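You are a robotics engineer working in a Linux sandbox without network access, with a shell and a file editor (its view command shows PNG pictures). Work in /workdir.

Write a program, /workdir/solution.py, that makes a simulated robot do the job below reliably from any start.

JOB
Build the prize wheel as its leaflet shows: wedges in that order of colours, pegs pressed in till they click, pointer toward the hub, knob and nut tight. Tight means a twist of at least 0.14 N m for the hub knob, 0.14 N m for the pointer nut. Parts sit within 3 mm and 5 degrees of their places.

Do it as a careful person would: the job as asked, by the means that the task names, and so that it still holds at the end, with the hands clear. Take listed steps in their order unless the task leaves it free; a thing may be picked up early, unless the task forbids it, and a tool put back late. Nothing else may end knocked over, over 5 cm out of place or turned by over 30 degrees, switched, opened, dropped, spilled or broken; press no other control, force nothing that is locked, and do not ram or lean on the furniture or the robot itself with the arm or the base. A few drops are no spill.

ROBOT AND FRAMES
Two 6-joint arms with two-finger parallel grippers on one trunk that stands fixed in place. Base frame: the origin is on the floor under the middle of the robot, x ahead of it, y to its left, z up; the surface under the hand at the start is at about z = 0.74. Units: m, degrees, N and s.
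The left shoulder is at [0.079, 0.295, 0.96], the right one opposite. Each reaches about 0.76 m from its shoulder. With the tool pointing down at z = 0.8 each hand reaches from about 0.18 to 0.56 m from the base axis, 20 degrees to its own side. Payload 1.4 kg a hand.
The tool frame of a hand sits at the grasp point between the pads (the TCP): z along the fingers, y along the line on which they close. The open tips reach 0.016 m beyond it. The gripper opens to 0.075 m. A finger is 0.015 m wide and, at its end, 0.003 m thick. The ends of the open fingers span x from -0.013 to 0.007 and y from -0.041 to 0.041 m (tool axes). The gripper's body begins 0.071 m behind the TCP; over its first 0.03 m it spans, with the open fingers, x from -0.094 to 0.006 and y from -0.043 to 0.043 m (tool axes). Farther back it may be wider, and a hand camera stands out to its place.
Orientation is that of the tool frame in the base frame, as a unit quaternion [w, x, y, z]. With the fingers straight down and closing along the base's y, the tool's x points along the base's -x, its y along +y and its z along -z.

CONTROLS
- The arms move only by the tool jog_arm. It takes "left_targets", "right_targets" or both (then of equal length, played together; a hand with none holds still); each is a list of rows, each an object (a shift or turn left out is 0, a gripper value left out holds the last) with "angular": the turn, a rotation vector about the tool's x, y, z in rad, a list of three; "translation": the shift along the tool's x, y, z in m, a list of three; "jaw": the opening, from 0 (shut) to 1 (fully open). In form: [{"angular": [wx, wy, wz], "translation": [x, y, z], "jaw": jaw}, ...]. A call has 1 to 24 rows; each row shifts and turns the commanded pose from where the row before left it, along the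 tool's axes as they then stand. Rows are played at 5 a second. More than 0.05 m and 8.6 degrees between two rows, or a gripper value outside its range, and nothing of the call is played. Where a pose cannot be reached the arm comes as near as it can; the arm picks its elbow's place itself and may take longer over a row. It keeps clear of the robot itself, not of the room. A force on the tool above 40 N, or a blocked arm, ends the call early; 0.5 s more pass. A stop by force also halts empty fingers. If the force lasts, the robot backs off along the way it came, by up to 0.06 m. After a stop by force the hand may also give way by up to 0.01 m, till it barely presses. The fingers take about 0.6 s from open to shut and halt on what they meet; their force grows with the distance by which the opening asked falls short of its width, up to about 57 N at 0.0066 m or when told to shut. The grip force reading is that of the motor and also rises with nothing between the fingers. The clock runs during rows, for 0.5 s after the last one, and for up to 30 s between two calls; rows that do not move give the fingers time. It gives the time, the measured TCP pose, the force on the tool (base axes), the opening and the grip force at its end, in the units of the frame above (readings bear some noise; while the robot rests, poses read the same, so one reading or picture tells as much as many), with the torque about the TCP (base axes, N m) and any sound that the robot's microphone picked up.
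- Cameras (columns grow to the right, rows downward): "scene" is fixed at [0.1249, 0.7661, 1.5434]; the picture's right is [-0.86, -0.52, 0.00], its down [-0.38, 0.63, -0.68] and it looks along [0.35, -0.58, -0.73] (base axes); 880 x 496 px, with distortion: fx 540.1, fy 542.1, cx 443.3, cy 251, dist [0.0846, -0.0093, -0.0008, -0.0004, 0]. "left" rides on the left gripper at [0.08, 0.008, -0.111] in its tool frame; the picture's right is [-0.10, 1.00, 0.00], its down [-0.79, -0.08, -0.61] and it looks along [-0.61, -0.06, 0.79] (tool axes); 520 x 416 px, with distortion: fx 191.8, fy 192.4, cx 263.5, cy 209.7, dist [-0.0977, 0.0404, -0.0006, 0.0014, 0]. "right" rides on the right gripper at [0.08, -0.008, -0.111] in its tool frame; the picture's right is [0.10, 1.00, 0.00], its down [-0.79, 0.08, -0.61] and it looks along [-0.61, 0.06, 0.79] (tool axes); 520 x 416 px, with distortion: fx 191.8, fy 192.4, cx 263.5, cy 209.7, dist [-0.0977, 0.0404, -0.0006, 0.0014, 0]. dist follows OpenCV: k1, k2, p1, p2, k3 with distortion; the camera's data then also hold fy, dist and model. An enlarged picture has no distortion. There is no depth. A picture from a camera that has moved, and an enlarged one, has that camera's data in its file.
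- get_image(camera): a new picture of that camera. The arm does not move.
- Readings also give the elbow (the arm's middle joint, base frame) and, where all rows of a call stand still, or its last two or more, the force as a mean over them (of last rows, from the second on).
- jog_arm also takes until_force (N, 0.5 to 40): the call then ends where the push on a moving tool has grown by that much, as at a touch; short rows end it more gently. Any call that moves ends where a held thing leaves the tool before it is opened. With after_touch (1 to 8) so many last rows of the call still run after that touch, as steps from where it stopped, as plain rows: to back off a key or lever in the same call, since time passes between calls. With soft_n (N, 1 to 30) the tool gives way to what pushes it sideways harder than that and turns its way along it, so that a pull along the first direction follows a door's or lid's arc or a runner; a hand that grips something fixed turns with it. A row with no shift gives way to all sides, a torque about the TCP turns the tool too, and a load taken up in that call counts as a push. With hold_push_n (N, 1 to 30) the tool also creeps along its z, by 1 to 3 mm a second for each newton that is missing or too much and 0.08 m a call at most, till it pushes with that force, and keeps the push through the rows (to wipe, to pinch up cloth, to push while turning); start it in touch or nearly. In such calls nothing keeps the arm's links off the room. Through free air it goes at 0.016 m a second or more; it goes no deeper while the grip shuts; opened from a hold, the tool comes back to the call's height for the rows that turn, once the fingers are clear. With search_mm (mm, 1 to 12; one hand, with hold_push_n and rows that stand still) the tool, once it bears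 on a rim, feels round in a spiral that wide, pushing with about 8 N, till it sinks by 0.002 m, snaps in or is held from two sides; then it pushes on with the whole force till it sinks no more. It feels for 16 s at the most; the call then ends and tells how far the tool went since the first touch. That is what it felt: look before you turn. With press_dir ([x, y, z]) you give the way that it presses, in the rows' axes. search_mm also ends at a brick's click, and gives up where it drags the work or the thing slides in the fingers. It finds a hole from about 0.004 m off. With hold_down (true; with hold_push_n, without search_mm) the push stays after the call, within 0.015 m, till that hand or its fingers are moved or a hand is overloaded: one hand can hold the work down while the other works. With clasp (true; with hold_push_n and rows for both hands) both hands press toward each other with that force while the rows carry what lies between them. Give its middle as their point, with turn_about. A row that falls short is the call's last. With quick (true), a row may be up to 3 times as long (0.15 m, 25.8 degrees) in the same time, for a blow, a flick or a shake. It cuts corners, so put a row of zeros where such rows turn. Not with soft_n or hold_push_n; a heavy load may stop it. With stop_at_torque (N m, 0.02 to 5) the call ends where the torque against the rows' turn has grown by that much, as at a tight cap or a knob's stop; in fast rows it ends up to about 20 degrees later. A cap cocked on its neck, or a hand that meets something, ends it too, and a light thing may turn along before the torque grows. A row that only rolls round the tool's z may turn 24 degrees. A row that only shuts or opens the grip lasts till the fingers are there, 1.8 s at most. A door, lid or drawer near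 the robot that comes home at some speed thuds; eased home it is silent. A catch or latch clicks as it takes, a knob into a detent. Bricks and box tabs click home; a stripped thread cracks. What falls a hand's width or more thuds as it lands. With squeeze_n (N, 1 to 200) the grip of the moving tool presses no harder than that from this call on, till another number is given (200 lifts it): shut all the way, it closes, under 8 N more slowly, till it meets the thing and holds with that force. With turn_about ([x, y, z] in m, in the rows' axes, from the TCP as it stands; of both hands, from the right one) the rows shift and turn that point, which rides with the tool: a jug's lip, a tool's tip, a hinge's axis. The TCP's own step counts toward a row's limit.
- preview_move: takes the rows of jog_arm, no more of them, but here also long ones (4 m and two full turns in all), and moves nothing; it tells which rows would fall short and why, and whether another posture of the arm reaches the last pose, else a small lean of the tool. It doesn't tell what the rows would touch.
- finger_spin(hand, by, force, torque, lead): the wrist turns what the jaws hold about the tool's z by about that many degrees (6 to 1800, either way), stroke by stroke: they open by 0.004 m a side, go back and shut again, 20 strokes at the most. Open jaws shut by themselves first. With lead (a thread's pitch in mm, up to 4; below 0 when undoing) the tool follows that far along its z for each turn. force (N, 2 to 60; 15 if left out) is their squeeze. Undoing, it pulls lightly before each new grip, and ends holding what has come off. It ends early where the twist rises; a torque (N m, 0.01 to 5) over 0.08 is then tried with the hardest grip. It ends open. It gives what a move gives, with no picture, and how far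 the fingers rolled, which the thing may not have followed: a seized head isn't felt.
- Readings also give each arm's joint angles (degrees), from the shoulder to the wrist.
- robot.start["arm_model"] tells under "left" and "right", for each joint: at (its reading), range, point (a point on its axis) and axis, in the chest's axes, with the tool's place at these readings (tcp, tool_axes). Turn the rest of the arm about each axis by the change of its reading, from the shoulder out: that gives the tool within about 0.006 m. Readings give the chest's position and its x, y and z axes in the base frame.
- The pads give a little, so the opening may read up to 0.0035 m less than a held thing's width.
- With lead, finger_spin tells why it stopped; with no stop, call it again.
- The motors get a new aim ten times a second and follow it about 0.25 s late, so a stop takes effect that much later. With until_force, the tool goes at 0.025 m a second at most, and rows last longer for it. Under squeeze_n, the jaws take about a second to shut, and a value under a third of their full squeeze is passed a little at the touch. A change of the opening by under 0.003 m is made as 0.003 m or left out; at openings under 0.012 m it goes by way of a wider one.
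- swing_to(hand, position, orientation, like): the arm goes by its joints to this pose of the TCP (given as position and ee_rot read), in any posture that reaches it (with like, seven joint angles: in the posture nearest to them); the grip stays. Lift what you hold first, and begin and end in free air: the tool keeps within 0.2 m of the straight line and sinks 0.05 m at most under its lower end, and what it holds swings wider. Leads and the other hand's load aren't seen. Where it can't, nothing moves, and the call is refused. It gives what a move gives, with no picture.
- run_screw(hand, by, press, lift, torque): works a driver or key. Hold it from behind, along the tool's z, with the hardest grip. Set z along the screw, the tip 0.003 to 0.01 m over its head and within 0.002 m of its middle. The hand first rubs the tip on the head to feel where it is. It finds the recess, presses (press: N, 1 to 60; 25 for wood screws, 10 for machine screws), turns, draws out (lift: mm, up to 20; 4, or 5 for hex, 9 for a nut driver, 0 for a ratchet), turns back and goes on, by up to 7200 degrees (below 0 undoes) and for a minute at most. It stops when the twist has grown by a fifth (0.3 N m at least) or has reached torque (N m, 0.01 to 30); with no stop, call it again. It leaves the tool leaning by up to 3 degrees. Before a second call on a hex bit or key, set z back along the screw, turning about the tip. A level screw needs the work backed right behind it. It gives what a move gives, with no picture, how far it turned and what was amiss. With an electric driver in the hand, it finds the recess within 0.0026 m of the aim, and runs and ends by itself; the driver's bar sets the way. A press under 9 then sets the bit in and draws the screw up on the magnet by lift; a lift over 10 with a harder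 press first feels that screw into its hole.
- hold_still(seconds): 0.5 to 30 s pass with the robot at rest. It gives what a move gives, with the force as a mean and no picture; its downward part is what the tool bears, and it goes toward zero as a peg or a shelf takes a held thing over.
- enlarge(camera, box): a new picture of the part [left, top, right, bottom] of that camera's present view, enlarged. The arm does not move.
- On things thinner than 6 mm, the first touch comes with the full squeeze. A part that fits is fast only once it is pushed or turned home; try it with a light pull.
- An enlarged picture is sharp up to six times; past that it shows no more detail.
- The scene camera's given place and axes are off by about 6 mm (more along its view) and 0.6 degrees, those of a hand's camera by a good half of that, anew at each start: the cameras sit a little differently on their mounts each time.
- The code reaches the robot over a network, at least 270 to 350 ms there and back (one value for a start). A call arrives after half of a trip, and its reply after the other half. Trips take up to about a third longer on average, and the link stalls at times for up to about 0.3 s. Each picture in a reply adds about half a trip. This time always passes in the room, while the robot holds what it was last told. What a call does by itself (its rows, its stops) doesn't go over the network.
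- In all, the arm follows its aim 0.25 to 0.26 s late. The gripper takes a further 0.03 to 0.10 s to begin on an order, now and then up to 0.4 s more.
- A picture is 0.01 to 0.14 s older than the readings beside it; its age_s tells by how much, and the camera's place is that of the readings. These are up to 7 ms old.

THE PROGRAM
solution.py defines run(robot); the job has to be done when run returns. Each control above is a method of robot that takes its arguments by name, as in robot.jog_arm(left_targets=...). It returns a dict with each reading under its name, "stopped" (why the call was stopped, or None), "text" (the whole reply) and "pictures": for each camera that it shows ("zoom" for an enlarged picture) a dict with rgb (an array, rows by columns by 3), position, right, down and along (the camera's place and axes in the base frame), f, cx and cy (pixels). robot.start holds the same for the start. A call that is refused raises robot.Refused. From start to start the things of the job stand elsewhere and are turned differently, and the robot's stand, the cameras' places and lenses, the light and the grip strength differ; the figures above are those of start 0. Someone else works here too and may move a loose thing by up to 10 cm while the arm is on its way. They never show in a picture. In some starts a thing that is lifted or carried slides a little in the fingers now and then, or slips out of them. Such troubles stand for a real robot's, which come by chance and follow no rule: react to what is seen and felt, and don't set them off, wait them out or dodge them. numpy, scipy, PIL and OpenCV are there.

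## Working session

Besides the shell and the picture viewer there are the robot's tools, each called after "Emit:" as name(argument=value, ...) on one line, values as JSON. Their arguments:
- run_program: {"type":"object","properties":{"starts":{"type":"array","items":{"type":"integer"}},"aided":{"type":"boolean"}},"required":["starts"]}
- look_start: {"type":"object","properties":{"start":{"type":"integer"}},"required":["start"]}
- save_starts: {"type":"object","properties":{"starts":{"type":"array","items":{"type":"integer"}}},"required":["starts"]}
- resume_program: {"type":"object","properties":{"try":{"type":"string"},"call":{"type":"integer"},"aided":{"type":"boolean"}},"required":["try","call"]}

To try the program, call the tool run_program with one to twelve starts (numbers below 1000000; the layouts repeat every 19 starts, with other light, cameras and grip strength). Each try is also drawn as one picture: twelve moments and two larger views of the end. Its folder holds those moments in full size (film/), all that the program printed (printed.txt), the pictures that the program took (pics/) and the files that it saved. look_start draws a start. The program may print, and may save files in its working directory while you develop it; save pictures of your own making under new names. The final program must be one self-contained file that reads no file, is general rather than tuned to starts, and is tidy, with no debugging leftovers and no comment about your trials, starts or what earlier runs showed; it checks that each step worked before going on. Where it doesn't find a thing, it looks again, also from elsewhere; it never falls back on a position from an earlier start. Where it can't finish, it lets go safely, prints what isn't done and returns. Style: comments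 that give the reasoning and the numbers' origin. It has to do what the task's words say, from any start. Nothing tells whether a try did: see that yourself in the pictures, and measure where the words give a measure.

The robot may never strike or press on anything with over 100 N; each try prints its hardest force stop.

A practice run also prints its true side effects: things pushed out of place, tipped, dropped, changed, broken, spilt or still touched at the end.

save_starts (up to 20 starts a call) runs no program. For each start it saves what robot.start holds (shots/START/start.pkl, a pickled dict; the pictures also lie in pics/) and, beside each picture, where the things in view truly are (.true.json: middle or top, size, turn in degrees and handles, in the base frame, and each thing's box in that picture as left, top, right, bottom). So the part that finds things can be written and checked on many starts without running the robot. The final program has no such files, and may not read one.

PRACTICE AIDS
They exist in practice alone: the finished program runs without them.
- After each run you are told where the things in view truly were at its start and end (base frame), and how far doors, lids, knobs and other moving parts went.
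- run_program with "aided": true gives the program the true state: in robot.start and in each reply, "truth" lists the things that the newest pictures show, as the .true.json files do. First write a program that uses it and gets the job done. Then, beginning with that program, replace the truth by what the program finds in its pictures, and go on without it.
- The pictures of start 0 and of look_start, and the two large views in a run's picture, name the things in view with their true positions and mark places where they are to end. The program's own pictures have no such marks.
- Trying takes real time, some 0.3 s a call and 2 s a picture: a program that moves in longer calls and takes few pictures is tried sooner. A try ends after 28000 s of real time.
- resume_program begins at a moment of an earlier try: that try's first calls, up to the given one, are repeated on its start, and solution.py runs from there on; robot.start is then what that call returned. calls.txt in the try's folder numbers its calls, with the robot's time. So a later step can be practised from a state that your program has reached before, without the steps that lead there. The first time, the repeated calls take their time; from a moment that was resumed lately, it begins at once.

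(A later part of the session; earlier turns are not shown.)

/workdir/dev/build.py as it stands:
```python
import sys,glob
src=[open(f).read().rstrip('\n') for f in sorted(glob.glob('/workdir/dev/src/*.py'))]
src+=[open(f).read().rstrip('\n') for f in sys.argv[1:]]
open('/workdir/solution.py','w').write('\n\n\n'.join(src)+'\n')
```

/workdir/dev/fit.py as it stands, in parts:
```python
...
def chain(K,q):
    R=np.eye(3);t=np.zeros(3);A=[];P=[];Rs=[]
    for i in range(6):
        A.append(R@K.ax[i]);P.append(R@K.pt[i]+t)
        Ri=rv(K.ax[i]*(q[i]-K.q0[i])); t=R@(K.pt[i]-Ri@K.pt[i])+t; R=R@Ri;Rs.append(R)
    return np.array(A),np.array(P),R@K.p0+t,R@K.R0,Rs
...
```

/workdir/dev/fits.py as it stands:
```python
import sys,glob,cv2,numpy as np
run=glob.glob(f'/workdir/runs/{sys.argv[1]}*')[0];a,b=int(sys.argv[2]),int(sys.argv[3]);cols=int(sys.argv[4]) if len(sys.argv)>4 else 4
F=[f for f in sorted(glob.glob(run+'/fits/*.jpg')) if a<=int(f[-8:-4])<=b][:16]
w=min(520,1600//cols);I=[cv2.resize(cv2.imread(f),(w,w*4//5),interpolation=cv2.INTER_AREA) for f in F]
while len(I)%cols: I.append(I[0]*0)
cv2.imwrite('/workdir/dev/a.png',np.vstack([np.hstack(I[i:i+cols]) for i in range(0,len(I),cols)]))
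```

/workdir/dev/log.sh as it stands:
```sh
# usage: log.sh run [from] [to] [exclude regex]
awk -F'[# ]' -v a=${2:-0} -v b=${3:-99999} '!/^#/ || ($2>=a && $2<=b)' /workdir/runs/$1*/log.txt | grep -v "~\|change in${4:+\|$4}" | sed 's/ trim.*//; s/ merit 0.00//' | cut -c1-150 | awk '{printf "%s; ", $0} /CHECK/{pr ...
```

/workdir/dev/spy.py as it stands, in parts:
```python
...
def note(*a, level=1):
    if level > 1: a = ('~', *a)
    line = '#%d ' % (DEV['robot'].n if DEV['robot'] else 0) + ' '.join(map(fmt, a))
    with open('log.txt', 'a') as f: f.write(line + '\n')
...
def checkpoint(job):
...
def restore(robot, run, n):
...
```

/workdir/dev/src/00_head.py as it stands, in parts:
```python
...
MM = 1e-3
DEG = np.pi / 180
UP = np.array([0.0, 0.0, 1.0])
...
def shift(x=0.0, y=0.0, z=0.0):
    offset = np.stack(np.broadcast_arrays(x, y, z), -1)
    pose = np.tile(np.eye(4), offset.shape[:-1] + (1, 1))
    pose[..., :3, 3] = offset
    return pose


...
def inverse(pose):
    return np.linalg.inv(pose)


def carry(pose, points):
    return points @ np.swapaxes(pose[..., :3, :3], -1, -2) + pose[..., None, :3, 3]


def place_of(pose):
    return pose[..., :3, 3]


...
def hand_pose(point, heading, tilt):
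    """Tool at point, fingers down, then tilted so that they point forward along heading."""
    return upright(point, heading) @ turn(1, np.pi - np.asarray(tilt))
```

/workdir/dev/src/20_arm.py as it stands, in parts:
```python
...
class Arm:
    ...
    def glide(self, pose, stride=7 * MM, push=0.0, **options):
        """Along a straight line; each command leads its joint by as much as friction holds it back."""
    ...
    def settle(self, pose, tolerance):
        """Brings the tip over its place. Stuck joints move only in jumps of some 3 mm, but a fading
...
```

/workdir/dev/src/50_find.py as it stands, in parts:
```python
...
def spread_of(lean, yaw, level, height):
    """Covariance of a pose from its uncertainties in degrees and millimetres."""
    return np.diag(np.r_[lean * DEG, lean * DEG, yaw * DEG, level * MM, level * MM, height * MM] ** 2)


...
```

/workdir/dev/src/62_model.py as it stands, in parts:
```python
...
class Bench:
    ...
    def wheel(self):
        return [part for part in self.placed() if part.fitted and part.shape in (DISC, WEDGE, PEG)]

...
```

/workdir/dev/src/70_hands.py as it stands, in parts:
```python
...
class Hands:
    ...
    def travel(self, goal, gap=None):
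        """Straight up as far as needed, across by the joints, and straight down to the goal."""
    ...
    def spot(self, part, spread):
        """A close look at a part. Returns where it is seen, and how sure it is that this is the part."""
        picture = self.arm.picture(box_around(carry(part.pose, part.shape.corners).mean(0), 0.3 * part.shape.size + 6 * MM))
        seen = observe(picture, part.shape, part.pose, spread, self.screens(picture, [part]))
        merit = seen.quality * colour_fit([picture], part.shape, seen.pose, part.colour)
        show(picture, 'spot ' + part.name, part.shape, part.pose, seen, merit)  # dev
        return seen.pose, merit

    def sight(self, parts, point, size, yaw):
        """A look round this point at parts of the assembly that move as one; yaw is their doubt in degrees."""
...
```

Emit:
resume_program(try="023_start1", call=332)

```text
start 1: the program ran to its end; ended at 879 s after 68 calls; force stops 0; side effects: none; picture: runs/024_start1/film.png
truly, at the start (base frame, m): wheel stand middle [0.54, -0.081, 0.79], turned -90.0 degrees; thrust bearing middle [0.303, 0.042, 0.746], turned 5.0 degrees; wheel disc middle [0.596, 0.203, 0.756], turned 154.0 degrees; prize wedge middle [0.563, -0.271, 0.746], turned 106.0 degrees; prize wedge middle [0.349, -0.373, 0.746], turned 12.0 degrees; prize wedge middle [0.439, -0.36, 0.746], turned 18.0 degrees; prize wedge middle [0.34, -0.266, 0.746], turned -167.0 degrees; prize wedge middle [0.536, -0.399, 0.746], turned -113.0 degrees; prize wedge middle [0.429, -0.255, 0.746], turned -175.0 degrees; hub collar middle [0.355, -0.189, 0.745], turned 147.0 degrees; pointer post middle [0.388, -0.066, 0.77], turned 37.0 degrees; pointer middle [0.429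, 0.139, 0.745], turned -164.0 degrees; wheel peg middle [0.327, -0.04, 0.747], turned 144.0 degrees; wheel peg middle [0.557, 0.063, 0.747], turned 164.0 degrees; wheel peg middle [0.414, 0.249, 0.747], turned 85.0 degrees; wheel peg middle [0.4, -0.167, 0.747], turned 159.0 degrees
truly, at the end (base frame, m): wheel stand middle [0.493, -0.118, 0.79], turned -86.0 degrees; thrust bearing middle [0.492, -0.093, 0.767], turned -52.0 degrees; wheel disc middle [0.492, -0.092, 0.789], turned 123.0 degrees; prize wedge middle [0.462, -0.046, 0.791], turned 123.0 degrees; prize wedge middle [0.437, -0.096, 0.791], turned -177.0 degrees; prize wedge middle [0.467, -0.142, 0.791], turned -117.0 degrees; prize wedge middle [0.522, -0.138, 0.791], turned -57.0 degrees; prize wedge middle [0.546, -0.089, 0.791], turned 3.0 degrees; prize wedge middle [0.518, -0.044, 0.794], turned 62.0 degrees; hub collar middle [0.355, -0.189, 0.745], turned 147.0 degrees; pointer post middle [0.388, -0.066, 0.77], turned 37.0 degrees; pointer middle [0.429, 0.139, 0.745], turned -164.0 degrees; wheel peg middle [0.327, -0.04, 0.747], turned 144.0 degrees; wheel peg middle [0.557, 0.063, 0.747], turned 164.0 degrees; wheel peg middle [0.458, -0.04, 0.802], turned 53.0 degrees; wheel peg middle [0.43, -0.096, 0.802], turned 176.0 degrees
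```

```bash
cd /workdir; sh dev/log.sh 024; python dev/fits.py 024 0 9999
```

```text
#332 PLAN peg 2 left cost 5.19 final False tilt 0.05; spot peg 2 q 0.02 [0.0 0.0 -1.5] [1.7 -5.2 0.2]; SEARCH peg 2 [478.1 204.4 7.3]; PLAN peg 2 left cost 2.37 final True tilt 42.27; spot peg 2 q 0.90 merit 0.87 [0.0 0.0 -0.1] [-1.0 0.4 -0.9]; settle [1.5 -0.4 -0.6]; settle [1.2 0.3 1.4]; reach peg 2 [-1.5 0.6 0.4]; gap 14.60 of 14.00; held peg 2 q 0.94 [-0.5 -0.6 -0.3] [-0.4 -0.1 -0.5]; sight disc q 0.55 [-0.1 0.0 1.5] [0.2 -1.0 0.1]; settle [-1.8 0.7 -6.2]; settle [-0.6 0.3 1.7]; probe sunk 4.31 [-1.4 0.6] [-1.8 -0.1 1.2]; lower 7.69 -> 6.04 push 0.00 [0.4 -0.1] 2.60; lower 6.04 -> 2.19 push 3.00 [-0.3 0.2] 5.10; lower 2.19 -> 2.11 push 3.00 [-0.3 0.2] 5.30; lower 2.11 -> -4.92 push 6.00 [-0.6 1.1] 7.30; spot peg 2 q 0.95 merit 0.79 [0.5 0.4 0.9] [-0.1 0.5 8.7]; CHECKPOINT; 
#370 PLAN peg 1 right cost 2.26 final True tilt 27.87; spot peg 1 q 0.94 merit 0.93 [-0.2 -0.0 0.6] [-0.7 -1.8 0.9]; settle [0.4 -0.2 3.1]; settle [1.6 -1.1 0.6]; settle [-0.8 -0.7 -0.3]; reach peg 1 [1.0 -2.2 0.4]; settle [-1.1 -0.7 -1.6]; gap 12.60 of 14.00; held peg 1 q 0.82 [0.9 0.8 -0.4] [0.4 -1.2 -1.5]; sight disc q 0.61 [0.2 0.1 0.3] [-0.2 0.2 -2.0]; settle [1.0 -0.7 0.0]; settle [0.5 -1.2 0.8]; settle [-0.3 -1.1 -1.1]; settle [-0.1 -1.2 -1.1]; settle [1.7 -0.5 0.6]; settle [1.5 -1.7 -0.5]; probe sunk 6.74 [-0.7 -1.4] [-0.6 -0.3 2.0]; lower 5.26 -> 2.85 push 0.00 [-0.1 3.8] 5.30; lower 2.85 -> -3.25 push 3.00 [-1.2 -0.6] 3.70; spot peg 1 q 0.82 merit 0.46 [1.0 -0.1 0.2] [-0.4 -0.0 8.2]; CHECKPOINT; 
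#400 END; 
```

View /workdir/dev/a.png

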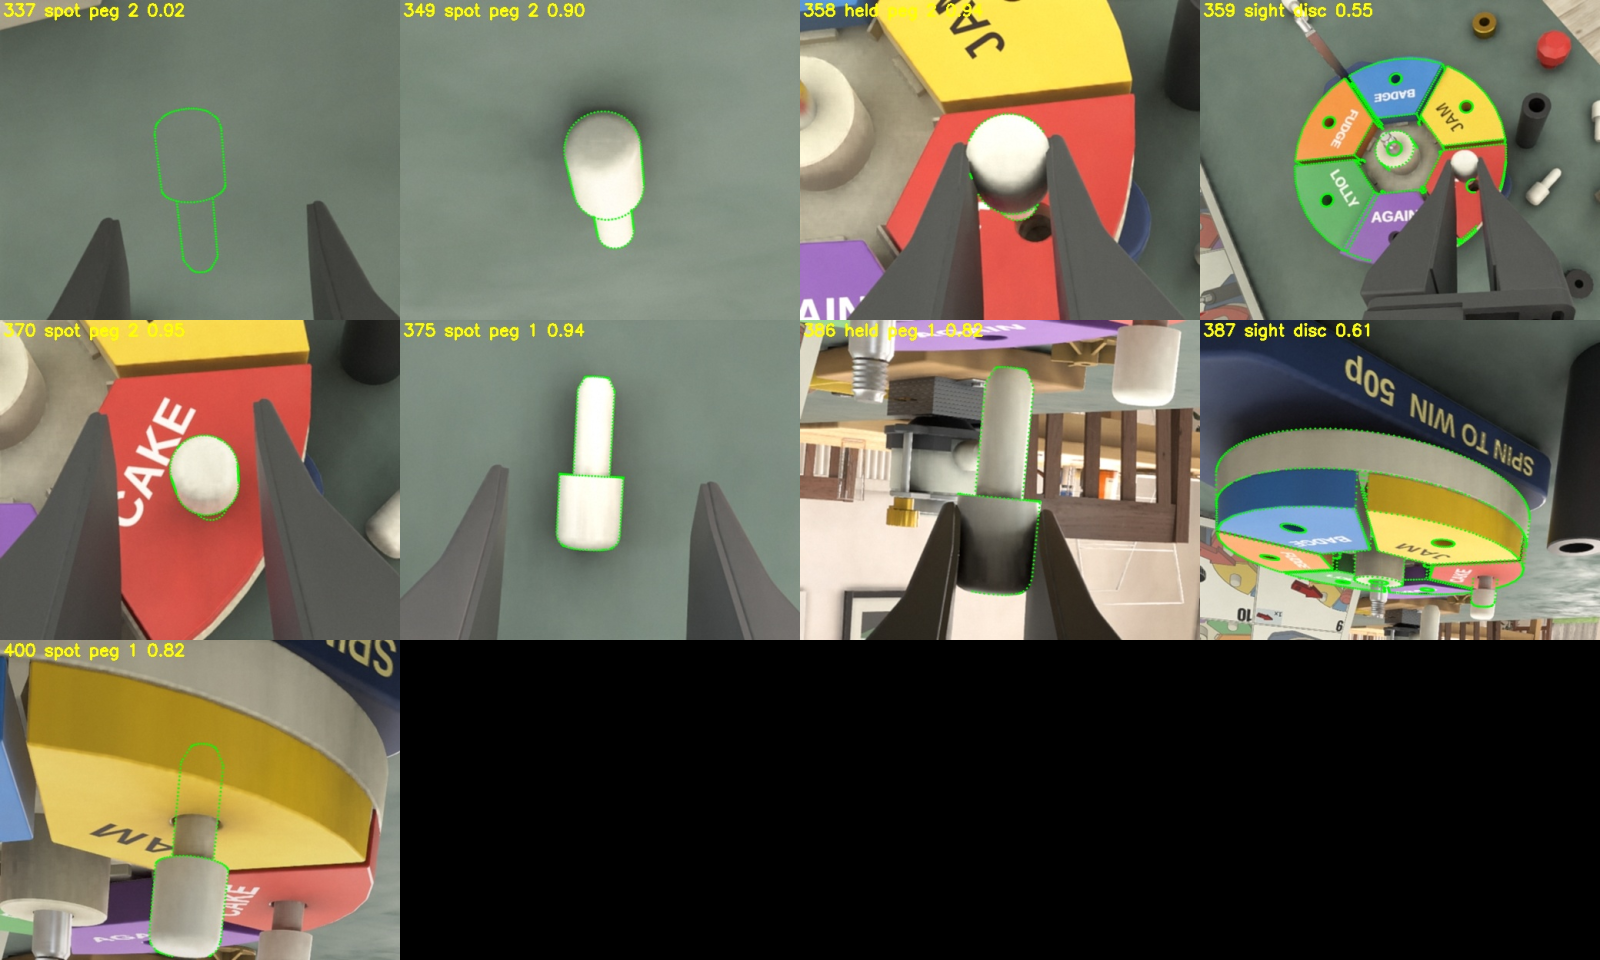

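```bash
cd /workdir; cat > dev/x4.py <<'EOF'
def main(robot):
    job = restore(robot, '024_start1', 400); P = job.bench.parts; B = job.bench
    for peg in (P['peg 1'], P['peg 2']):
        arm = job.arm; tip = np.array([5, 0, 15.6]) * MM
        seat = inverse(B.disc.pose) @ peg.pose
        def tool(z):
            top = place_of(B.disc.pose @ seat) + (37 * MM + z) * UP
            return hand_pose(top, np.arctan2(*(top - arm.chain.base)[1::-1]), 10 * DEG) @ shift(*-tip)
        job.travel(tool(.05), 0.0); arm.tip = tip
        peg.pose = shift(z=.0085) @ peg.pose
        job.sight(B.wheel(), place_of(B.stand.pose) + 0.045 * UP, np.array([0.08, 0.08, 0.03]), 4)
        arm.glide(tool(.014)); arm.settle(tool(.014), .001)
        for push in (0, 5, 10, 14, 18, 22, 26, 30):
            arm.glide(tool(0), 3 * MM, push)
            miss = carry(arm.pose, tip[None])[0] - carry(tool(0), tip[None])[0]
            extra = {k: v for k, v in arm.reply.items() if not k.startswith(('left', 'right', 'chest', 'pic', 'text'))}
            note('push', push, miss / MM, arm.force, extra)
            if len(extra) > 2: note(arm.reply['text'][:200]); break
        arm.glide(tool(.045)); peg.pose = B.disc.pose @ seat
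        job.spot(peg, spread_of(2, 4, 1, 3))
    checkpoint(job)
EOF
python dev/build.py dev/spy.py dev/x4.py
```

```text
(no output)
```

Emit:
resume_program(try="024_start1", call=400)

```text
start 1: the program ran to its end; ended at 955 s after 33 calls; force stops 0; side effects: none; picture: runs/025_start1/film.png
truly, at the start (base frame, m): wheel stand middle [0.54, -0.081, 0.79], turned -90.0 degrees; thrust bearing middle [0.303, 0.042, 0.746], turned 5.0 degrees; wheel disc middle [0.596, 0.203, 0.756], turned 154.0 degrees; prize wedge middle [0.563, -0.271, 0.746], turned 106.0 degrees; prize wedge middle [0.349, -0.373, 0.746], turned 12.0 degrees; prize wedge middle [0.439, -0.36, 0.746], turned 18.0 degrees; prize wedge middle [0.34, -0.266, 0.746], turned -167.0 degrees; prize wedge middle [0.536, -0.399, 0.746], turned -113.0 degrees; prize wedge middle [0.429, -0.255, 0.746], turned -175.0 degrees; hub collar middle [0.355, -0.189, 0.745], turned 147.0 degrees; pointer post middle [0.388, -0.066, 0.77], turned 37.0 degrees; pointer middle [0.429, 0.139, 0.745], turned -164.0 degrees; wheel peg middle [0.327, -0.04, 0.747], turned 144.0 degrees; wheel peg middle [0.557, 0.063, 0.747], turned 164.0 degrees; wheel peg middle [0.414, 0.249, 0.747], turned 85.0 degrees; wheel peg middle [0.4, -0.167, 0.747], turned 159.0 degrees
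truly, at the end (base frame, m): wheel stand middle [0.493, -0.118, 0.79], turned -86.0 degrees; wheel disc middle [0.492, -0.093, 0.789], turned 116.0 degrees; prize wedge middle [0.468, -0.044, 0.791], turned 116.0 degrees; prize wedge middle [0.436, -0.089, 0.791], turned 176.0 degrees; prize wedge middle [0.461, -0.139, 0.791], turned -124.0 degrees; prize wedge middle [0.516, -0.142, 0.791], turned -64.0 degrees; prize wedge middle [0.547, -0.096, 0.791], turned -4.0 degrees; prize wedge middle [0.525, -0.048, 0.794], turned 55.0 degrees; hub collar middle [0.355, -0.189, 0.745], turned 147.0 degrees; pointer post middle [0.388, -0.066, 0.77], turned 37.0 degrees; pointer middle [0.429, 0.139, 0.745], turned -164.0 degrees; wheel peg middle [0.327, -0.04, 0.747], turned 144.0 degrees; wheel peg middle [0.557, 0.063, 0.747], turned 164.0 degrees; wheel peg middle [0.465, -0.037, 0.795], turned 46.0 degrees; wheel peg middle [0.428, -0.086, 0.802], turned -173.0 degrees; wheel peg middle [0.37, 0.315, 0.747], turned 160.0 degrees
```

```bash
cd /workdir; sh dev/log.sh 025; python dev/fits.py 025 0 9999
```

```text
#403 sight disc q 0.63 [-0.0 -0.1 -4.1] [0.6 1.3 2.1]; settle [-0.4 -0.9 1.6]; settle [0.7 -0.2 -0.9]; push 0 [0.8 -0.2 1.8] [0.7 0.6 1.7] {'stopped': None, 't': 897.6}; push 5 [-4.5 -4.5 -9.9] [0.4 1.1 1.2] {'stopped': None, 't': 899.2}; push 10 [-8.3 -6.1 -18.9] [-3.4 -1.1 5.0] {'stopped': None, 't': 901.3}; push 14 [-8.0 -6.6 -19.6] [-1.2 -0.9 7.7] {'stopped': None, 't': 904.1}; push 18 [-8.0 -6.7 -20.3] [0.8 0.7 12.2] {'stopped': None, 't': 906.9}; push 22 [-7.9 -7.6 -21.0] [-0.4 -0.4 14.8] {'stopped': None, 't': 909.7}; push 26 [-8.6 -6.7 -21.9] [-3.4 -1.8 17.0] {'stopped': None, 't': 912.5}; push 30 [-9.0 -6.7 -22.7] [-1.6 -1.0 23.0] {'stopped': None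, 't': 915.5}; spot peg 1 q 0.20 merit 0.11 [-5.2 -3.4 0.6] [-2.0 2.6 -4.5]; sight disc q 0.51 [0.0 -0.1 -3.0] [-0.0 -0.2 0.3]; settle [-0.9 -0.9 -4.8]; settle [2.1 -1.8 -0.1]; settle [0.8 -0.5 1.6]; push 0 [1.1 0.7 6.0] [2.7 2.6 3.9] {'stopped': None, 't': 940.1}; push 5 [0.0 -0.3 3.7] [2.1 1.4 8.3] {'stopped': None, 't': 941.9}; push 10 [-1.1 -1.3 1.5] [2.3 1.2 13.1] {'stopped': None, 't': 943.5}; push 14 [-1.3 -1.4 0.5] [-3.9 -2.4 14.0] {'stopped': None, 't': 945.1}; push 18 [-1.2 -1.9 -0.5] [-0.2 -1.1 19.3] {'stopped': None, 't': 946.8}; push 22 [-1.6 -2.1 -2.0] [-0.7 -1.0 22.3] {'stopped': None, 't': 948.4}; push 26 [-2.0 -2.5 -3.6] [-1.8 -2.1 26.7] {'stopped': None, 't': 950.0}; push 30 [-2.5 -2.2 -10.9] [-2.3 -1.0 27.5] {'stopped': None, 't': 951.6, 'heard': 'snap'}; t: 951.6; left_position: [0.2585, 0.4231, 0.9942]; left_ee_rot: [0.013, -0.13, 0.991, 0.005]; left_contact_force: [-0.3, 0.2, 0.0]; left_moment: [0.0, 0.01, 0.01]; left_finger_gap: 0.0746; left_grasp_force:; spot peg 2 q 0.97 merit 0.75 [0.7 -0.4 0.3] [-0.8 -0.4 1.5]; CHECKPOINT; 
#433 END; 
```

View /workdir/dev/a.png

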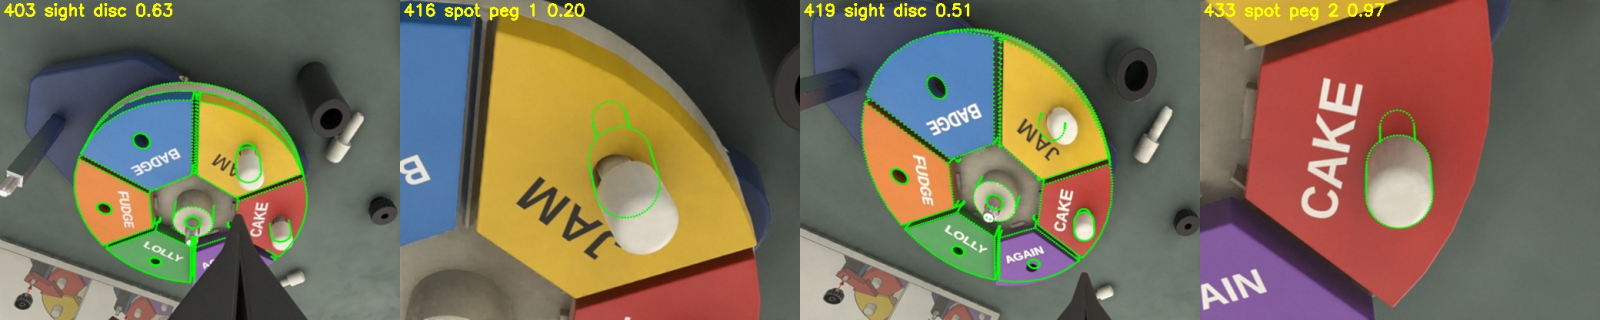

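```bash
cd /workdir; ls dev dev/src; wc -l dev/src/*.py
```

```text
dev:
a.png
b.png
ba.py
build.py
c.png
dry.py
dry0.pkl
dry9.pkl
e.py
ed.py
fit.py
fits.py
found
geo.py
geo2.pkl
kin0.py
lay.py
lib.py
log.sh
m.py
mask.png
mos.pkl
o1
o2
obs.pkl
plot.py
reach.py
sfm.py
spy.py
src
t.py
t2.py
t3.py
t4.py
x1.py
x2.py
x3.py
x4.py

dev/src:
00_head.py
10_chain.py
20_arm.py
30_calib.py
40_shapes.py
42_parts.py
44_kinds.py
45_fit.py
50_find.py
55_bench.py
60_plan.py
62_model.py
70_hands.py
80_job.py
  113 dev/src/00_head.py
   94 dev/src/10_chain.py
  236 dev/src/20_arm.py
  108 dev/src/30_calib.py
  101 dev/src/40_shapes.py
   56 dev/src/42_parts.py
   76 dev/src/44_kinds.py
  115 dev/src/45_fit.py
  227 dev/src/50_find.py
   73 dev/src/55_bench.py
   83 dev/src/60_plan.py
  116 dev/src/62_model.py
  241 dev/src/70_hands.py
  118 dev/src/80_job.py
 1757 total
```

```bash
cd /workdir; cat dev/src/00_head.py dev/src/10_chain.py dev/src/20_arm.py
```

```text
"""Builds the prize wheel of the leaflet with two soft arms and their hand cameras."""
import collections
import functools
import itertools

import cv2
import numpy as np
import scipy.ndimage
import scipy.sparse
import scipy.sparse.csgraph
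from scipy.spatial import ConvexHull
from scipy.spatial.transform import Rotation

MM = 1e-3
DEG = np.pi / 180
UP = np.array([0.0, 0.0, 1.0])
SIDES = ("left", "right")


class Trouble(Exception):
    """A step went wrong in a way that a fresh look and another attempt may mend."""


# ---------------------------------------------------------------------------------------------
# Frames. A pose is a 4 x 4 matrix; most helpers also take stacks of them.
# ---------------------------------------------------------------------------------------------

def turn(axis, angle):
    """Pose that turns by angle about x, y or z (axis 0, 1 or 2)."""
    angle = np.asarray(angle, float)
    pose = np.tile(np.eye(4), angle.shape + (1, 1))
    i, j = (axis + 1) % 3, (axis + 2) % 3
    pose[..., i, i] = pose[..., j, j] = np.cos(angle)
    pose[..., j, i] = np.sin(angle)
    pose[..., i, j] = -np.sin(angle)
    return pose


def shift(x=0.0, y=0.0, z=0.0):
    offset = np.stack(np.broadcast_arrays(x, y, z), -1)
    pose = np.tile(np.eye(4), offset.shape[:-1] + (1, 1))
    pose[..., :3, 3] = offset
    return pose


def upright(point, yaw=0.0):
    point = np.asarray(point, float)
    return shift(point[..., 0], point[..., 1], point[..., 2]) @ turn(2, yaw)


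def rigid(rotation_vector, offset):
    pose = shift(*offset)
    pose[:3, :3] = Rotation.from_rotvec(rotation_vector).as_matrix()
    return pose


def nudged(pose, step):
    """The pose turned about its own origin by step[:3] and shifted by step[3:], in base axes."""
    result = rigid(step[:3], pose[:3, 3] + step[3:])
    result[:3, :3] = result[:3, :3] @ pose[:3, :3]
    return result


def difference(pose, other):
    """The step that nudges other into pose."""
    spin = Rotation.from_matrix(pose[:3, :3] @ other[:3, :3].T).as_rotvec()
    return np.r_[spin, pose[:3, 3] - other[:3, 3]]


def inverse(pose):
    return np.linalg.inv(pose)


def carry(pose, points):
    return points @ np.swapaxes(pose[..., :3, :3], -1, -2) + pose[..., None, :3, 3]


def place_of(pose):
    return pose[..., :3, 3]


def yaw_of(pose):
    return np.arctan2(pose[..., 1, 0], pose[..., 0, 0])


def lean_of(pose):
    return np.arccos(np.clip(pose[..., 2, 2], -1, 1))


def wrap(angle, period=2 * np.pi):
    return (angle + period / 2) % period - period / 2


def length(vectors):
    return np.sqrt(np.einsum("...i,...i->...", vectors, vectors))


def unit(vectors):
    return vectors / np.maximum(length(vectors), 1e-12)[..., None]


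def apart(a, b):
    """Distance of two points as seen from above."""
    return length(np.asarray(a)[..., :2] - np.asarray(b)[..., :2])


def cross_matrix(vectors):
    return np.cross(np.eye(3), vectors[..., None, :])


def hand_pose(point, heading, tilt):
    """Tool at point, fingers down, then tilted so that they point forward along heading."""
    return upright(point, heading) @ turn(1, np.pi - np.asarray(tilt))
# ---------------------------------------------------------------------------------------------
# The arm's geometry
# ---------------------------------------------------------------------------------------------

class Chain:
    """Closed-form kinematics of one arm, with its lengths taken from robot.start["arm_model"].

    Joints: heading, shoulder, elbow, wrist pitch, wrist swing, roll. They are signed alike for both
    arms (the readings are mirrored), and the swing is zero when the hand is straight.
    Poses are given in the table's frame, whose z is zero on the table; seat is the base frame in it.
    """

    seat = shift(z=-0.74)

    def __init__(self, start, side):
        model = start["arm_model"][side]
        point, axis = np.array(model["point"]), np.array(model["axis"])
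        chest = np.array(start["chest position"])
        self.mirror = axis[0, 2]
        self.base = chest + [point[0, 0], point[0, 1], point[1, 2]]
        self.shoulder = apart(point[1], point[0])
        self.upper = length(point[3] - point[1])
        forearm = point[4] - point[3]
        self.fore = length(forearm)
        self.crook = (model["at"][1] + model["at"][3]) * DEG - np.arccos(forearm[2] / self.fore)
        wrist = point[5] + axis[5] * np.dot(point[6] - point[5], axis[5])
        self.wrist = length(wrist - point[4])
        self.tool = np.array(model["tool_axes"]) @ (model["tcp"] - wrist)
        self.limits = np.sort([self.signed(ends) for ends in np.transpose(model["range"])], axis=0)
        tool = shift(*(chest + model["tcp"]))
        tool[:3, :3] = Rotation.from_matrix(np.transpose(model["tool_axes"])).as_matrix()
        self.mount = inverse(tool) @ camera_pose(start["pictures"][side])

    def signed(self, readings):
        a = np.asarray(readings) * DEG
        return np.array([self.mirror * a[0], a[1], a[3], a[4],
                         self.mirror * (a[5] - np.pi / 2), self.mirror * a[6]])

    def links(self, q):
        """The frame of each joint, and last that of the tool."""
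        q = np.moveaxis(np.asarray(q), -1, 0)
        steps = (self.seat @ shift(*self.base) @ turn(2, q[0]), shift(self.shoulder) @ turn(1, q[1]),
                 shift(z=self.upper) @ turn(1, q[2] - self.crook),
                 shift(z=self.fore) @ turn(1, q[3] + self.crook),
                 shift(z=self.wrist) @ turn(0, q[4]), turn(2, q[5]), shift(*self.tool))
        return list(itertools.accumulate(steps, np.matmul))

    def pose(self, q):
        return self.links(q)[-1]

    def jacobian(self, q, point):
        """Rows: turn and shift of a point that rides on the hand; columns: joints."""
        frames = self.links(q)
        axes = np.array([frame[:3, k] for frame, k in zip(frames, (2, 1, 1, 1, 0, 2))])
        arms = point - np.array([place_of(frame) for frame in frames[:6]])
        return np.hstack([axes, np.cross(axes, arms)]).T

    def joints(self, pose):
        """Elbow-up joints for a pose; beyond its reach the elbow angle comes out under its limit."""
        pose = inverse(self.seat) @ pose
        centre = place_of(pose) - pose[..., :3, :3] @ self.tool - self.base
        heading = np.arctan2(centre[..., 1], centre[..., 0])
        local = turn(2, -heading) @ pose
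        pitch = np.arctan2(local[..., 0, 2], local[..., 2, 2]) % (2 * np.pi)
        out = length(centre[..., :2]) - self.shoulder - self.wrist * np.sin(pitch)
        high = centre[..., 2] - self.wrist * np.cos(pitch)
        cosine = (out ** 2 + high ** 2 - self.upper ** 2 - self.fore ** 2) / (2 * self.upper * self.fore)
        bend = np.arccos(np.clip(cosine, -1, 1))
        shoulder = np.arctan2(out, high) - np.arctan2(self.fore * np.sin(bend),
                                                      self.upper + self.fore * np.cos(bend))
        elbow = bend + self.crook
        return np.stack([heading, shoulder, elbow, pitch - shoulder - elbow,
                         -np.arcsin(np.clip(local[..., 1, 2], -1, 1)),
                         np.arctan2(local[..., 1, 0], local[..., 1, 1])], -1)

    def steps(self, start, end, stride):
        """Joint angles along the way, at most stride apart (a turn of 8 degrees counts as 45 mm)."""
        poses = self.pose(np.linspace(start, end, 9))
        moves = np.array([difference(b, a) for a, b in zip(poses, poses[1:])])
        far = 8 * max(length(moves[:, 3:]).max(), length(moves[:, :3]).max() * 45 * MM / (8 * DEG))
        return np.linspace(start, end, int(far / stride) + 2)[1:]

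    def slack(self, q):
        """Angle left to the nearest joint limit. An elbow within 12 degrees of straight counts as
        at its limit: there a millimetre of reach takes a whole degree."""
        room = np.minimum(q - self.limits[0], self.limits[1] - q).min(-1)
        return np.minimum(room, q[..., 2] - self.crook - 12 * DEG)


def camera_pose(picture):
    pose = shift(*picture["position"])
    axes = np.transpose([picture["right"], picture["down"], picture["along"]])
    pose[:3, :3] = Rotation.from_matrix(axes).as_matrix()
    return pose
# ---------------------------------------------------------------------------------------------
# One arm: where it truly is, and how to get it somewhere in spite of its friction
# ---------------------------------------------------------------------------------------------

# Joint properties, heading to roll, measured on this robot by slow ramps and by pressing on the table.
STIFFNESS = np.array([80.0, 80, 80, 10, 10, 10])                      # N m per rad
DRAG = np.array([0.2, 0.75, 0.55, 0.38, 0.4, 0.38]) * DEG           # lag behind a steady command
BACKLASH = np.array([0.135, 0.025, 0.01, 0.02, 0.04, 0.035]) * DEG    # half the play the motor misses
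# Unknown at each start: six joint zeros, the camera's turn and shift on its mount, two wrist sags.
FLAW_SPREAD = np.r_[[1.5 * DEG] * 6, [0.5 * DEG] * 3, [3 * MM] * 3, [0.2 * DEG] * 2]
SAG = np.array([0.5, 0.75]) * DEG          # droop of wrist pitch and swing with the hand held level
FULL_GAP = 0.075
# Just enough to break each joint loose; shoulder and elbow go opposite ways, which moves the hand least.
# The heading joint is left out: after a shake there is no telling where it stands within its play.
SHAKE = np.outer(np.r_[np.linspace(2, 0.5, 11) * (-1) ** np.arange(11), 0], [0, 1, -0.7, -0.45, 0.45, 0.4]) * DEG


class Arm:
    """Keeps the commanded pose, the motor angles and the calibration of one arm."""

    def __init__(self, robot, side):
        self.robot, self.side = robot, side
        self.chain = Chain(robot.start, side)
        self.lens = robot.start["pictures"][side]
        self.flaws = np.zeros(len(FLAW_SPREAD))
        self.play = np.zeros(6)      # where the links stand within their backlash
        self.trim = np.zeros(6)      # learnt turn and shift by which the hand sags under its command
        self.tip = np.zeros(3)       # the point of the hand, or of its load, that has to be exact
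        self.motors = None
        self.table_shade = None
        self.take_reading(robot.start)
        self.command = self.read_pose

    def take_reading(self, reply):
        value = {key[len(self.side) + 1:]: v for key, v in reply.items() if key.startswith(self.side)}
        self.reply, self.gap = reply, value["finger_gap"]
        self.force, self.moment = np.array(value["contact_force"]), np.array(value["moment"])
        self.read_pose = shift(*value["position"])
        self.read_pose[:3, :3] = Rotation.from_quat(np.roll(value["ee_rot"], -1)).as_matrix()
        self.read_pose = self.chain.seat @ self.read_pose
        # Angles, position and orientation are each rounded; weighted together they are finer.
        q = self.chain.signed(value["joint angles"])
        pose = self.chain.pose(q)
        weight = 1 / np.r_[[0.05 * DEG] * 3, [0.1 * MM] * 3, [0.04 * DEG] * 6]
        system = np.vstack([self.chain.jacobian(q, place_of(pose)), np.eye(6)])
        misfit = np.r_[difference(self.read_pose, pose), np.zeros(6)]
        q = q + np.linalg.lstsq(system * weight[:, None], misfit * weight, rcond=None)[0]
        if self.motors is not None:
            self.play = np.clip(self.play - (q - self.motors), -BACKLASH, BACKLASH)
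        self.motors = q

    def bend(self, q, flaws=None):
        """True joint angles less the motors' readings, backlash apart."""
        flaws = self.flaws if flaws is None else flaws
        pitch = q[1] + q[2] + q[3]
        lever = np.array([np.sin(pitch), np.cos(pitch) * np.sin(q[4])])
        return flaws[:6] + np.r_[0, 0, 0, (SAG + flaws[12:]) * lever, 0]

    @property
    def joints(self):
        return self.motors + self.play + self.bend(self.motors)

    @property
    def pose(self):
        return self.chain.pose(self.joints)

    def mount(self, flaws=None):
        flaws = self.flaws if flaws is None else flaws
        return self.chain.mount @ rigid(flaws[6:9], flaws[9:12])

    def reseat(self, correction):
        self.chain.seat, self.command = correction @ self.chain.seat, correction @ self.command

    def slack(self, q):
        return np.minimum(self.chain.slack(q), self.chain.slack(q - self.flaws[:6]))

    def aim(self, q, way=0.0):
        """The command that leaves the true joints at q when they arrive moving this way (-1 to 1)."""
        return q - self.bend(q) + way * (DRAG + BACKLASH)

    def send(self, commands, jaw=None, **options):
        """Plays commanded joint angles, a row each (more where the step is too long for one)."""
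        rows, last = [], self.command
        for pose in self.chain.pose(np.array(commands)):
            step = difference(nudged(pose, self.trim), last)
            count = int(max(length(step[3:]) / 0.048, length(step[:3]) / (8.3 * DEG))) + 1
            for _ in range(count):
                axes = last[:3, :3].T
                rows.append({"angular": (axes @ step[:3] / count).tolist(),
                             "translation": (axes @ step[3:] / count).tolist()})
                last = nudged(last, step / count)
        if jaw is not None:
            rows[0]["jaw"] = float(np.clip(jaw / FULL_GAP, 0, 1))
        for first in range(0, len(rows), 24):
            self.take_reading(self.robot.jog_arm(**{self.side + "_targets": rows[first:first + 24]},
                                                 **options))
            if self.reply["stopped"] or "out of reach" in self.reply["text"]:
                self.command = self.read_pose
                return False
        self.command = last
        return True

    def line(self, start, end, stride):
        """Joint angles along the straight line between two tool poses, held within the limits."""
        step = difference(end, start)
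        shares = np.linspace(0, 1, int(max(length(step[3:]), 0.2 * length(step[:3])) / stride) + 2)
        q = self.chain.joints(np.array([nudged(start, step * share) for share in shares[1:]]))
        return np.clip(q, *(self.chain.limits + [[3 * DEG], [-3 * DEG]]))

    def sweep(self, waypoints, jaw=None):
        """Through these true joint angles at travelling speed."""
        commands = [self.aim(self.joints)]
        for q in waypoints:
            commands += list(self.chain.steps(commands[-1], self.aim(q), 40 * MM))
        # The last row is split and repeated, so that the arm is at rest when the call ends.
        commands[-1:] = [0.3 * commands[-2] + 0.7 * commands[-1], commands[-1], commands[-1]]
        return self.send(commands[1:], jaw)

    def spare_heading(self, path):
        """The same places for the tip, with the heading joint left where it is if the wrist can
        make up for that. Its play is 2 mm at the hand, and does no harm as long as it rests."""
        stay = self.joints[0] - path[:, :1]
        if np.abs(stay).max() > 0.7 * DEG:
            return path
        effect = self.chain.jacobian(path[-1], carry(self.chain.pose(path[-1]), self.tip[None])[0])
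        effect[:3] *= 0.01
        return path + stay * np.r_[1, -np.linalg.lstsq(effect[:, 1:], effect[:, 0], rcond=None)[0]]

    def give(self, push):
        """How far the joints yield when the tip pushes down with this force."""
        return -push * self.chain.jacobian(self.joints, carry(self.pose, self.tip[None])[0])[5] / STIFFNESS

    def glide(self, pose, stride=7 * MM, push=0.0, **options):
        """Along a straight line; each command leads its joint by as much as friction holds it back."""
        path = np.vstack([self.joints, self.spare_heading(self.line(self.pose, pose, stride))])
        path[1:] += self.give(push)
        way = np.clip((path[-1] - path[0]) / (0.5 * DEG), -1, 1)
        path = [*path[1:-1], *(path[-1] + share * (path[-2] - path[-1]) for share in (0.5, 0.2, 0))]
        self.send([self.aim(q, way) for q in path], **options)
        note('  glide', way, (path[-1] - self.joints) / DEG, level=2)  # dev

    def settle(self, pose, tolerance):
        """Brings the tip over its place. Stuck joints move only in jumps of some 3 mm, but a fading
        shake leaves each within 0.15 degrees or so of where its motor pulls it."""
        for gain in (0.85, 0.6, 0.4, 0.4, 0.3, 0.3):
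            q = self.spare_heading(self.chain.joints(pose)[None])[0]
            self.send(self.aim(q, np.eye(6)[0] * np.sign(np.round(q[0] - self.joints[0], 4))) + SHAKE)
            sag = difference(self.chain.pose(np.r_[self.joints[0], q[1:]]), self.pose)
            limit = np.repeat([4 * DEG, 25 * MM], 3)
            self.trim = np.clip(self.trim + gain * sag, -limit, limit)
            miss = (carry(self.pose, self.tip[None]) - carry(pose, self.tip[None]))[0]
            note('settle', miss / MM, 'trim', self.trim[:3] / DEG, self.trim[3:] / MM, level=1 + (tolerance > .005))  # dev
            if length(miss[:2]) < tolerance and abs(miss[2]) < 1.5 * MM + tolerance:
                return

    def grip(self, gap, squeeze=200):
        """Opens or shuts the fingers, with the arm's springs let down so that it does not jump."""
        self.send([self.aim(self.joints)], jaw=gap, squeeze_n=squeeze)

    def picture(self, around=None):
        """The whole view, or an enlargement of the part of it that holds these points."""
        if around is None:
            raw = self.robot.get_image(camera=self.side)["pictures"][self.side]
        else:
            pixels = Picture(self.lens, self.pose @ self.mount()).project(around)
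            size = np.array(self.lens["rgb"].shape[1::-1])
            low, high = np.clip([pixels.min(0), pixels.max(0)], 0, size)
            # Past six times an enlargement shows no more detail.
            half = size / 2 * np.clip(((high - low) / size).max(), 1 / 6, 1)
            middle = np.clip((low + high) / 2, half, size - half)
            box = [int(v) for v in np.r_[middle - half, middle + half]]
            raw = self.robot.enlarge(camera=self.side, box=box)["pictures"]["zoom"]
        picture = Picture(raw, None)
        picture.arm, picture.play, picture.gap = self, self.play, self.gap
        picture.motors = self.chain.joints(self.chain.seat @ camera_pose(raw) @ inverse(self.chain.mount))
        picture.locate()
        return picture


class Picture:
    """A picture with its lens and the calibrated place of its camera."""

    def __init__(self, raw, pose):
        self.rgb, self.pose = np.asarray(raw["rgb"]), pose
        self.focal = np.array([raw["f"], raw.get("fy", raw["f"])])
        self.centre = np.array([raw["cx"], raw["cy"]]) - 0.5    # OpenCV counts from pixel middles
        self.distortion = np.array(raw.get("dist", np.zeros(5)), float)
        self.size = np.array(self.rgb.shape[1::-1])

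    def locate(self, extra=0.0):
        self.joints = self.motors + self.play + self.arm.bend(self.motors) + extra
        self.tool = self.arm.chain.pose(self.joints)
        self.pose = self.tool @ self.arm.mount()

    @property
    def hand(self):
        return hand_shape(round(self.gap / MM))

    def slopes(self):
        """Along columns and rows, of each colour; the root evens out dark and bright parts."""
        tone = cv2.GaussianBlur(np.sqrt(self.rgb.astype(np.float32) + 8), (0, 0), 0.9)
        return [cv2.Sobel(tone, cv2.CV_32F, 1 - k, k, scale=1 / 8) for k in (0, 1)]

    def labels(self):
        return colour_labels(self)

    def project(self, points):
        local = (points - place_of(self.pose)) @ self.pose[:3, :3]
        flat = local[..., :2] / np.maximum(local[..., 2:], 1e-3)
        if self.distortion.any():
            k1, k2, p1, p2, _ = self.distortion
            flat = np.clip(flat, -3, 3)
            x, y = flat[..., 0], flat[..., 1]
            r2 = x * x + y * y
            radial = 1 + k1 * r2 + k2 * r2 * r2
            flat = np.stack([x * radial + 2 * p1 * x * y + p2 * (r2 + 2 * x * x),
                             y * radial + p1 * (r2 + 2 * y * y) + 2 * p2 * x * y], -1)
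        return flat * self.focal + self.centre

    def undistort(self, pixels):
        flat = ((np.asarray(pixels, float) - self.centre) / self.focal).reshape(-1, 1, 2)
        until = (cv2.TERM_CRITERIA_COUNT, 30, 0)
        return cv2.undistortPointsIter(flat, np.eye(3), self.distortion, None, None, until)[:, 0]

    def rays(self, pixels):
        flat = self.undistort(pixels)
        return unit(np.c_[flat, np.ones(len(flat))]) @ self.pose[:3, :3].T

    def on_level(self, pixels, height):
        rays, eye = self.rays(pixels), place_of(self.pose)
        return eye + rays * (height - eye[2]) / np.minimum(rays[:, 2:], -1e-3)

    def shows(self, pixels, border=2):
        return ((pixels >= border) & (pixels <= self.size - 1 - border)).all(-1)
```

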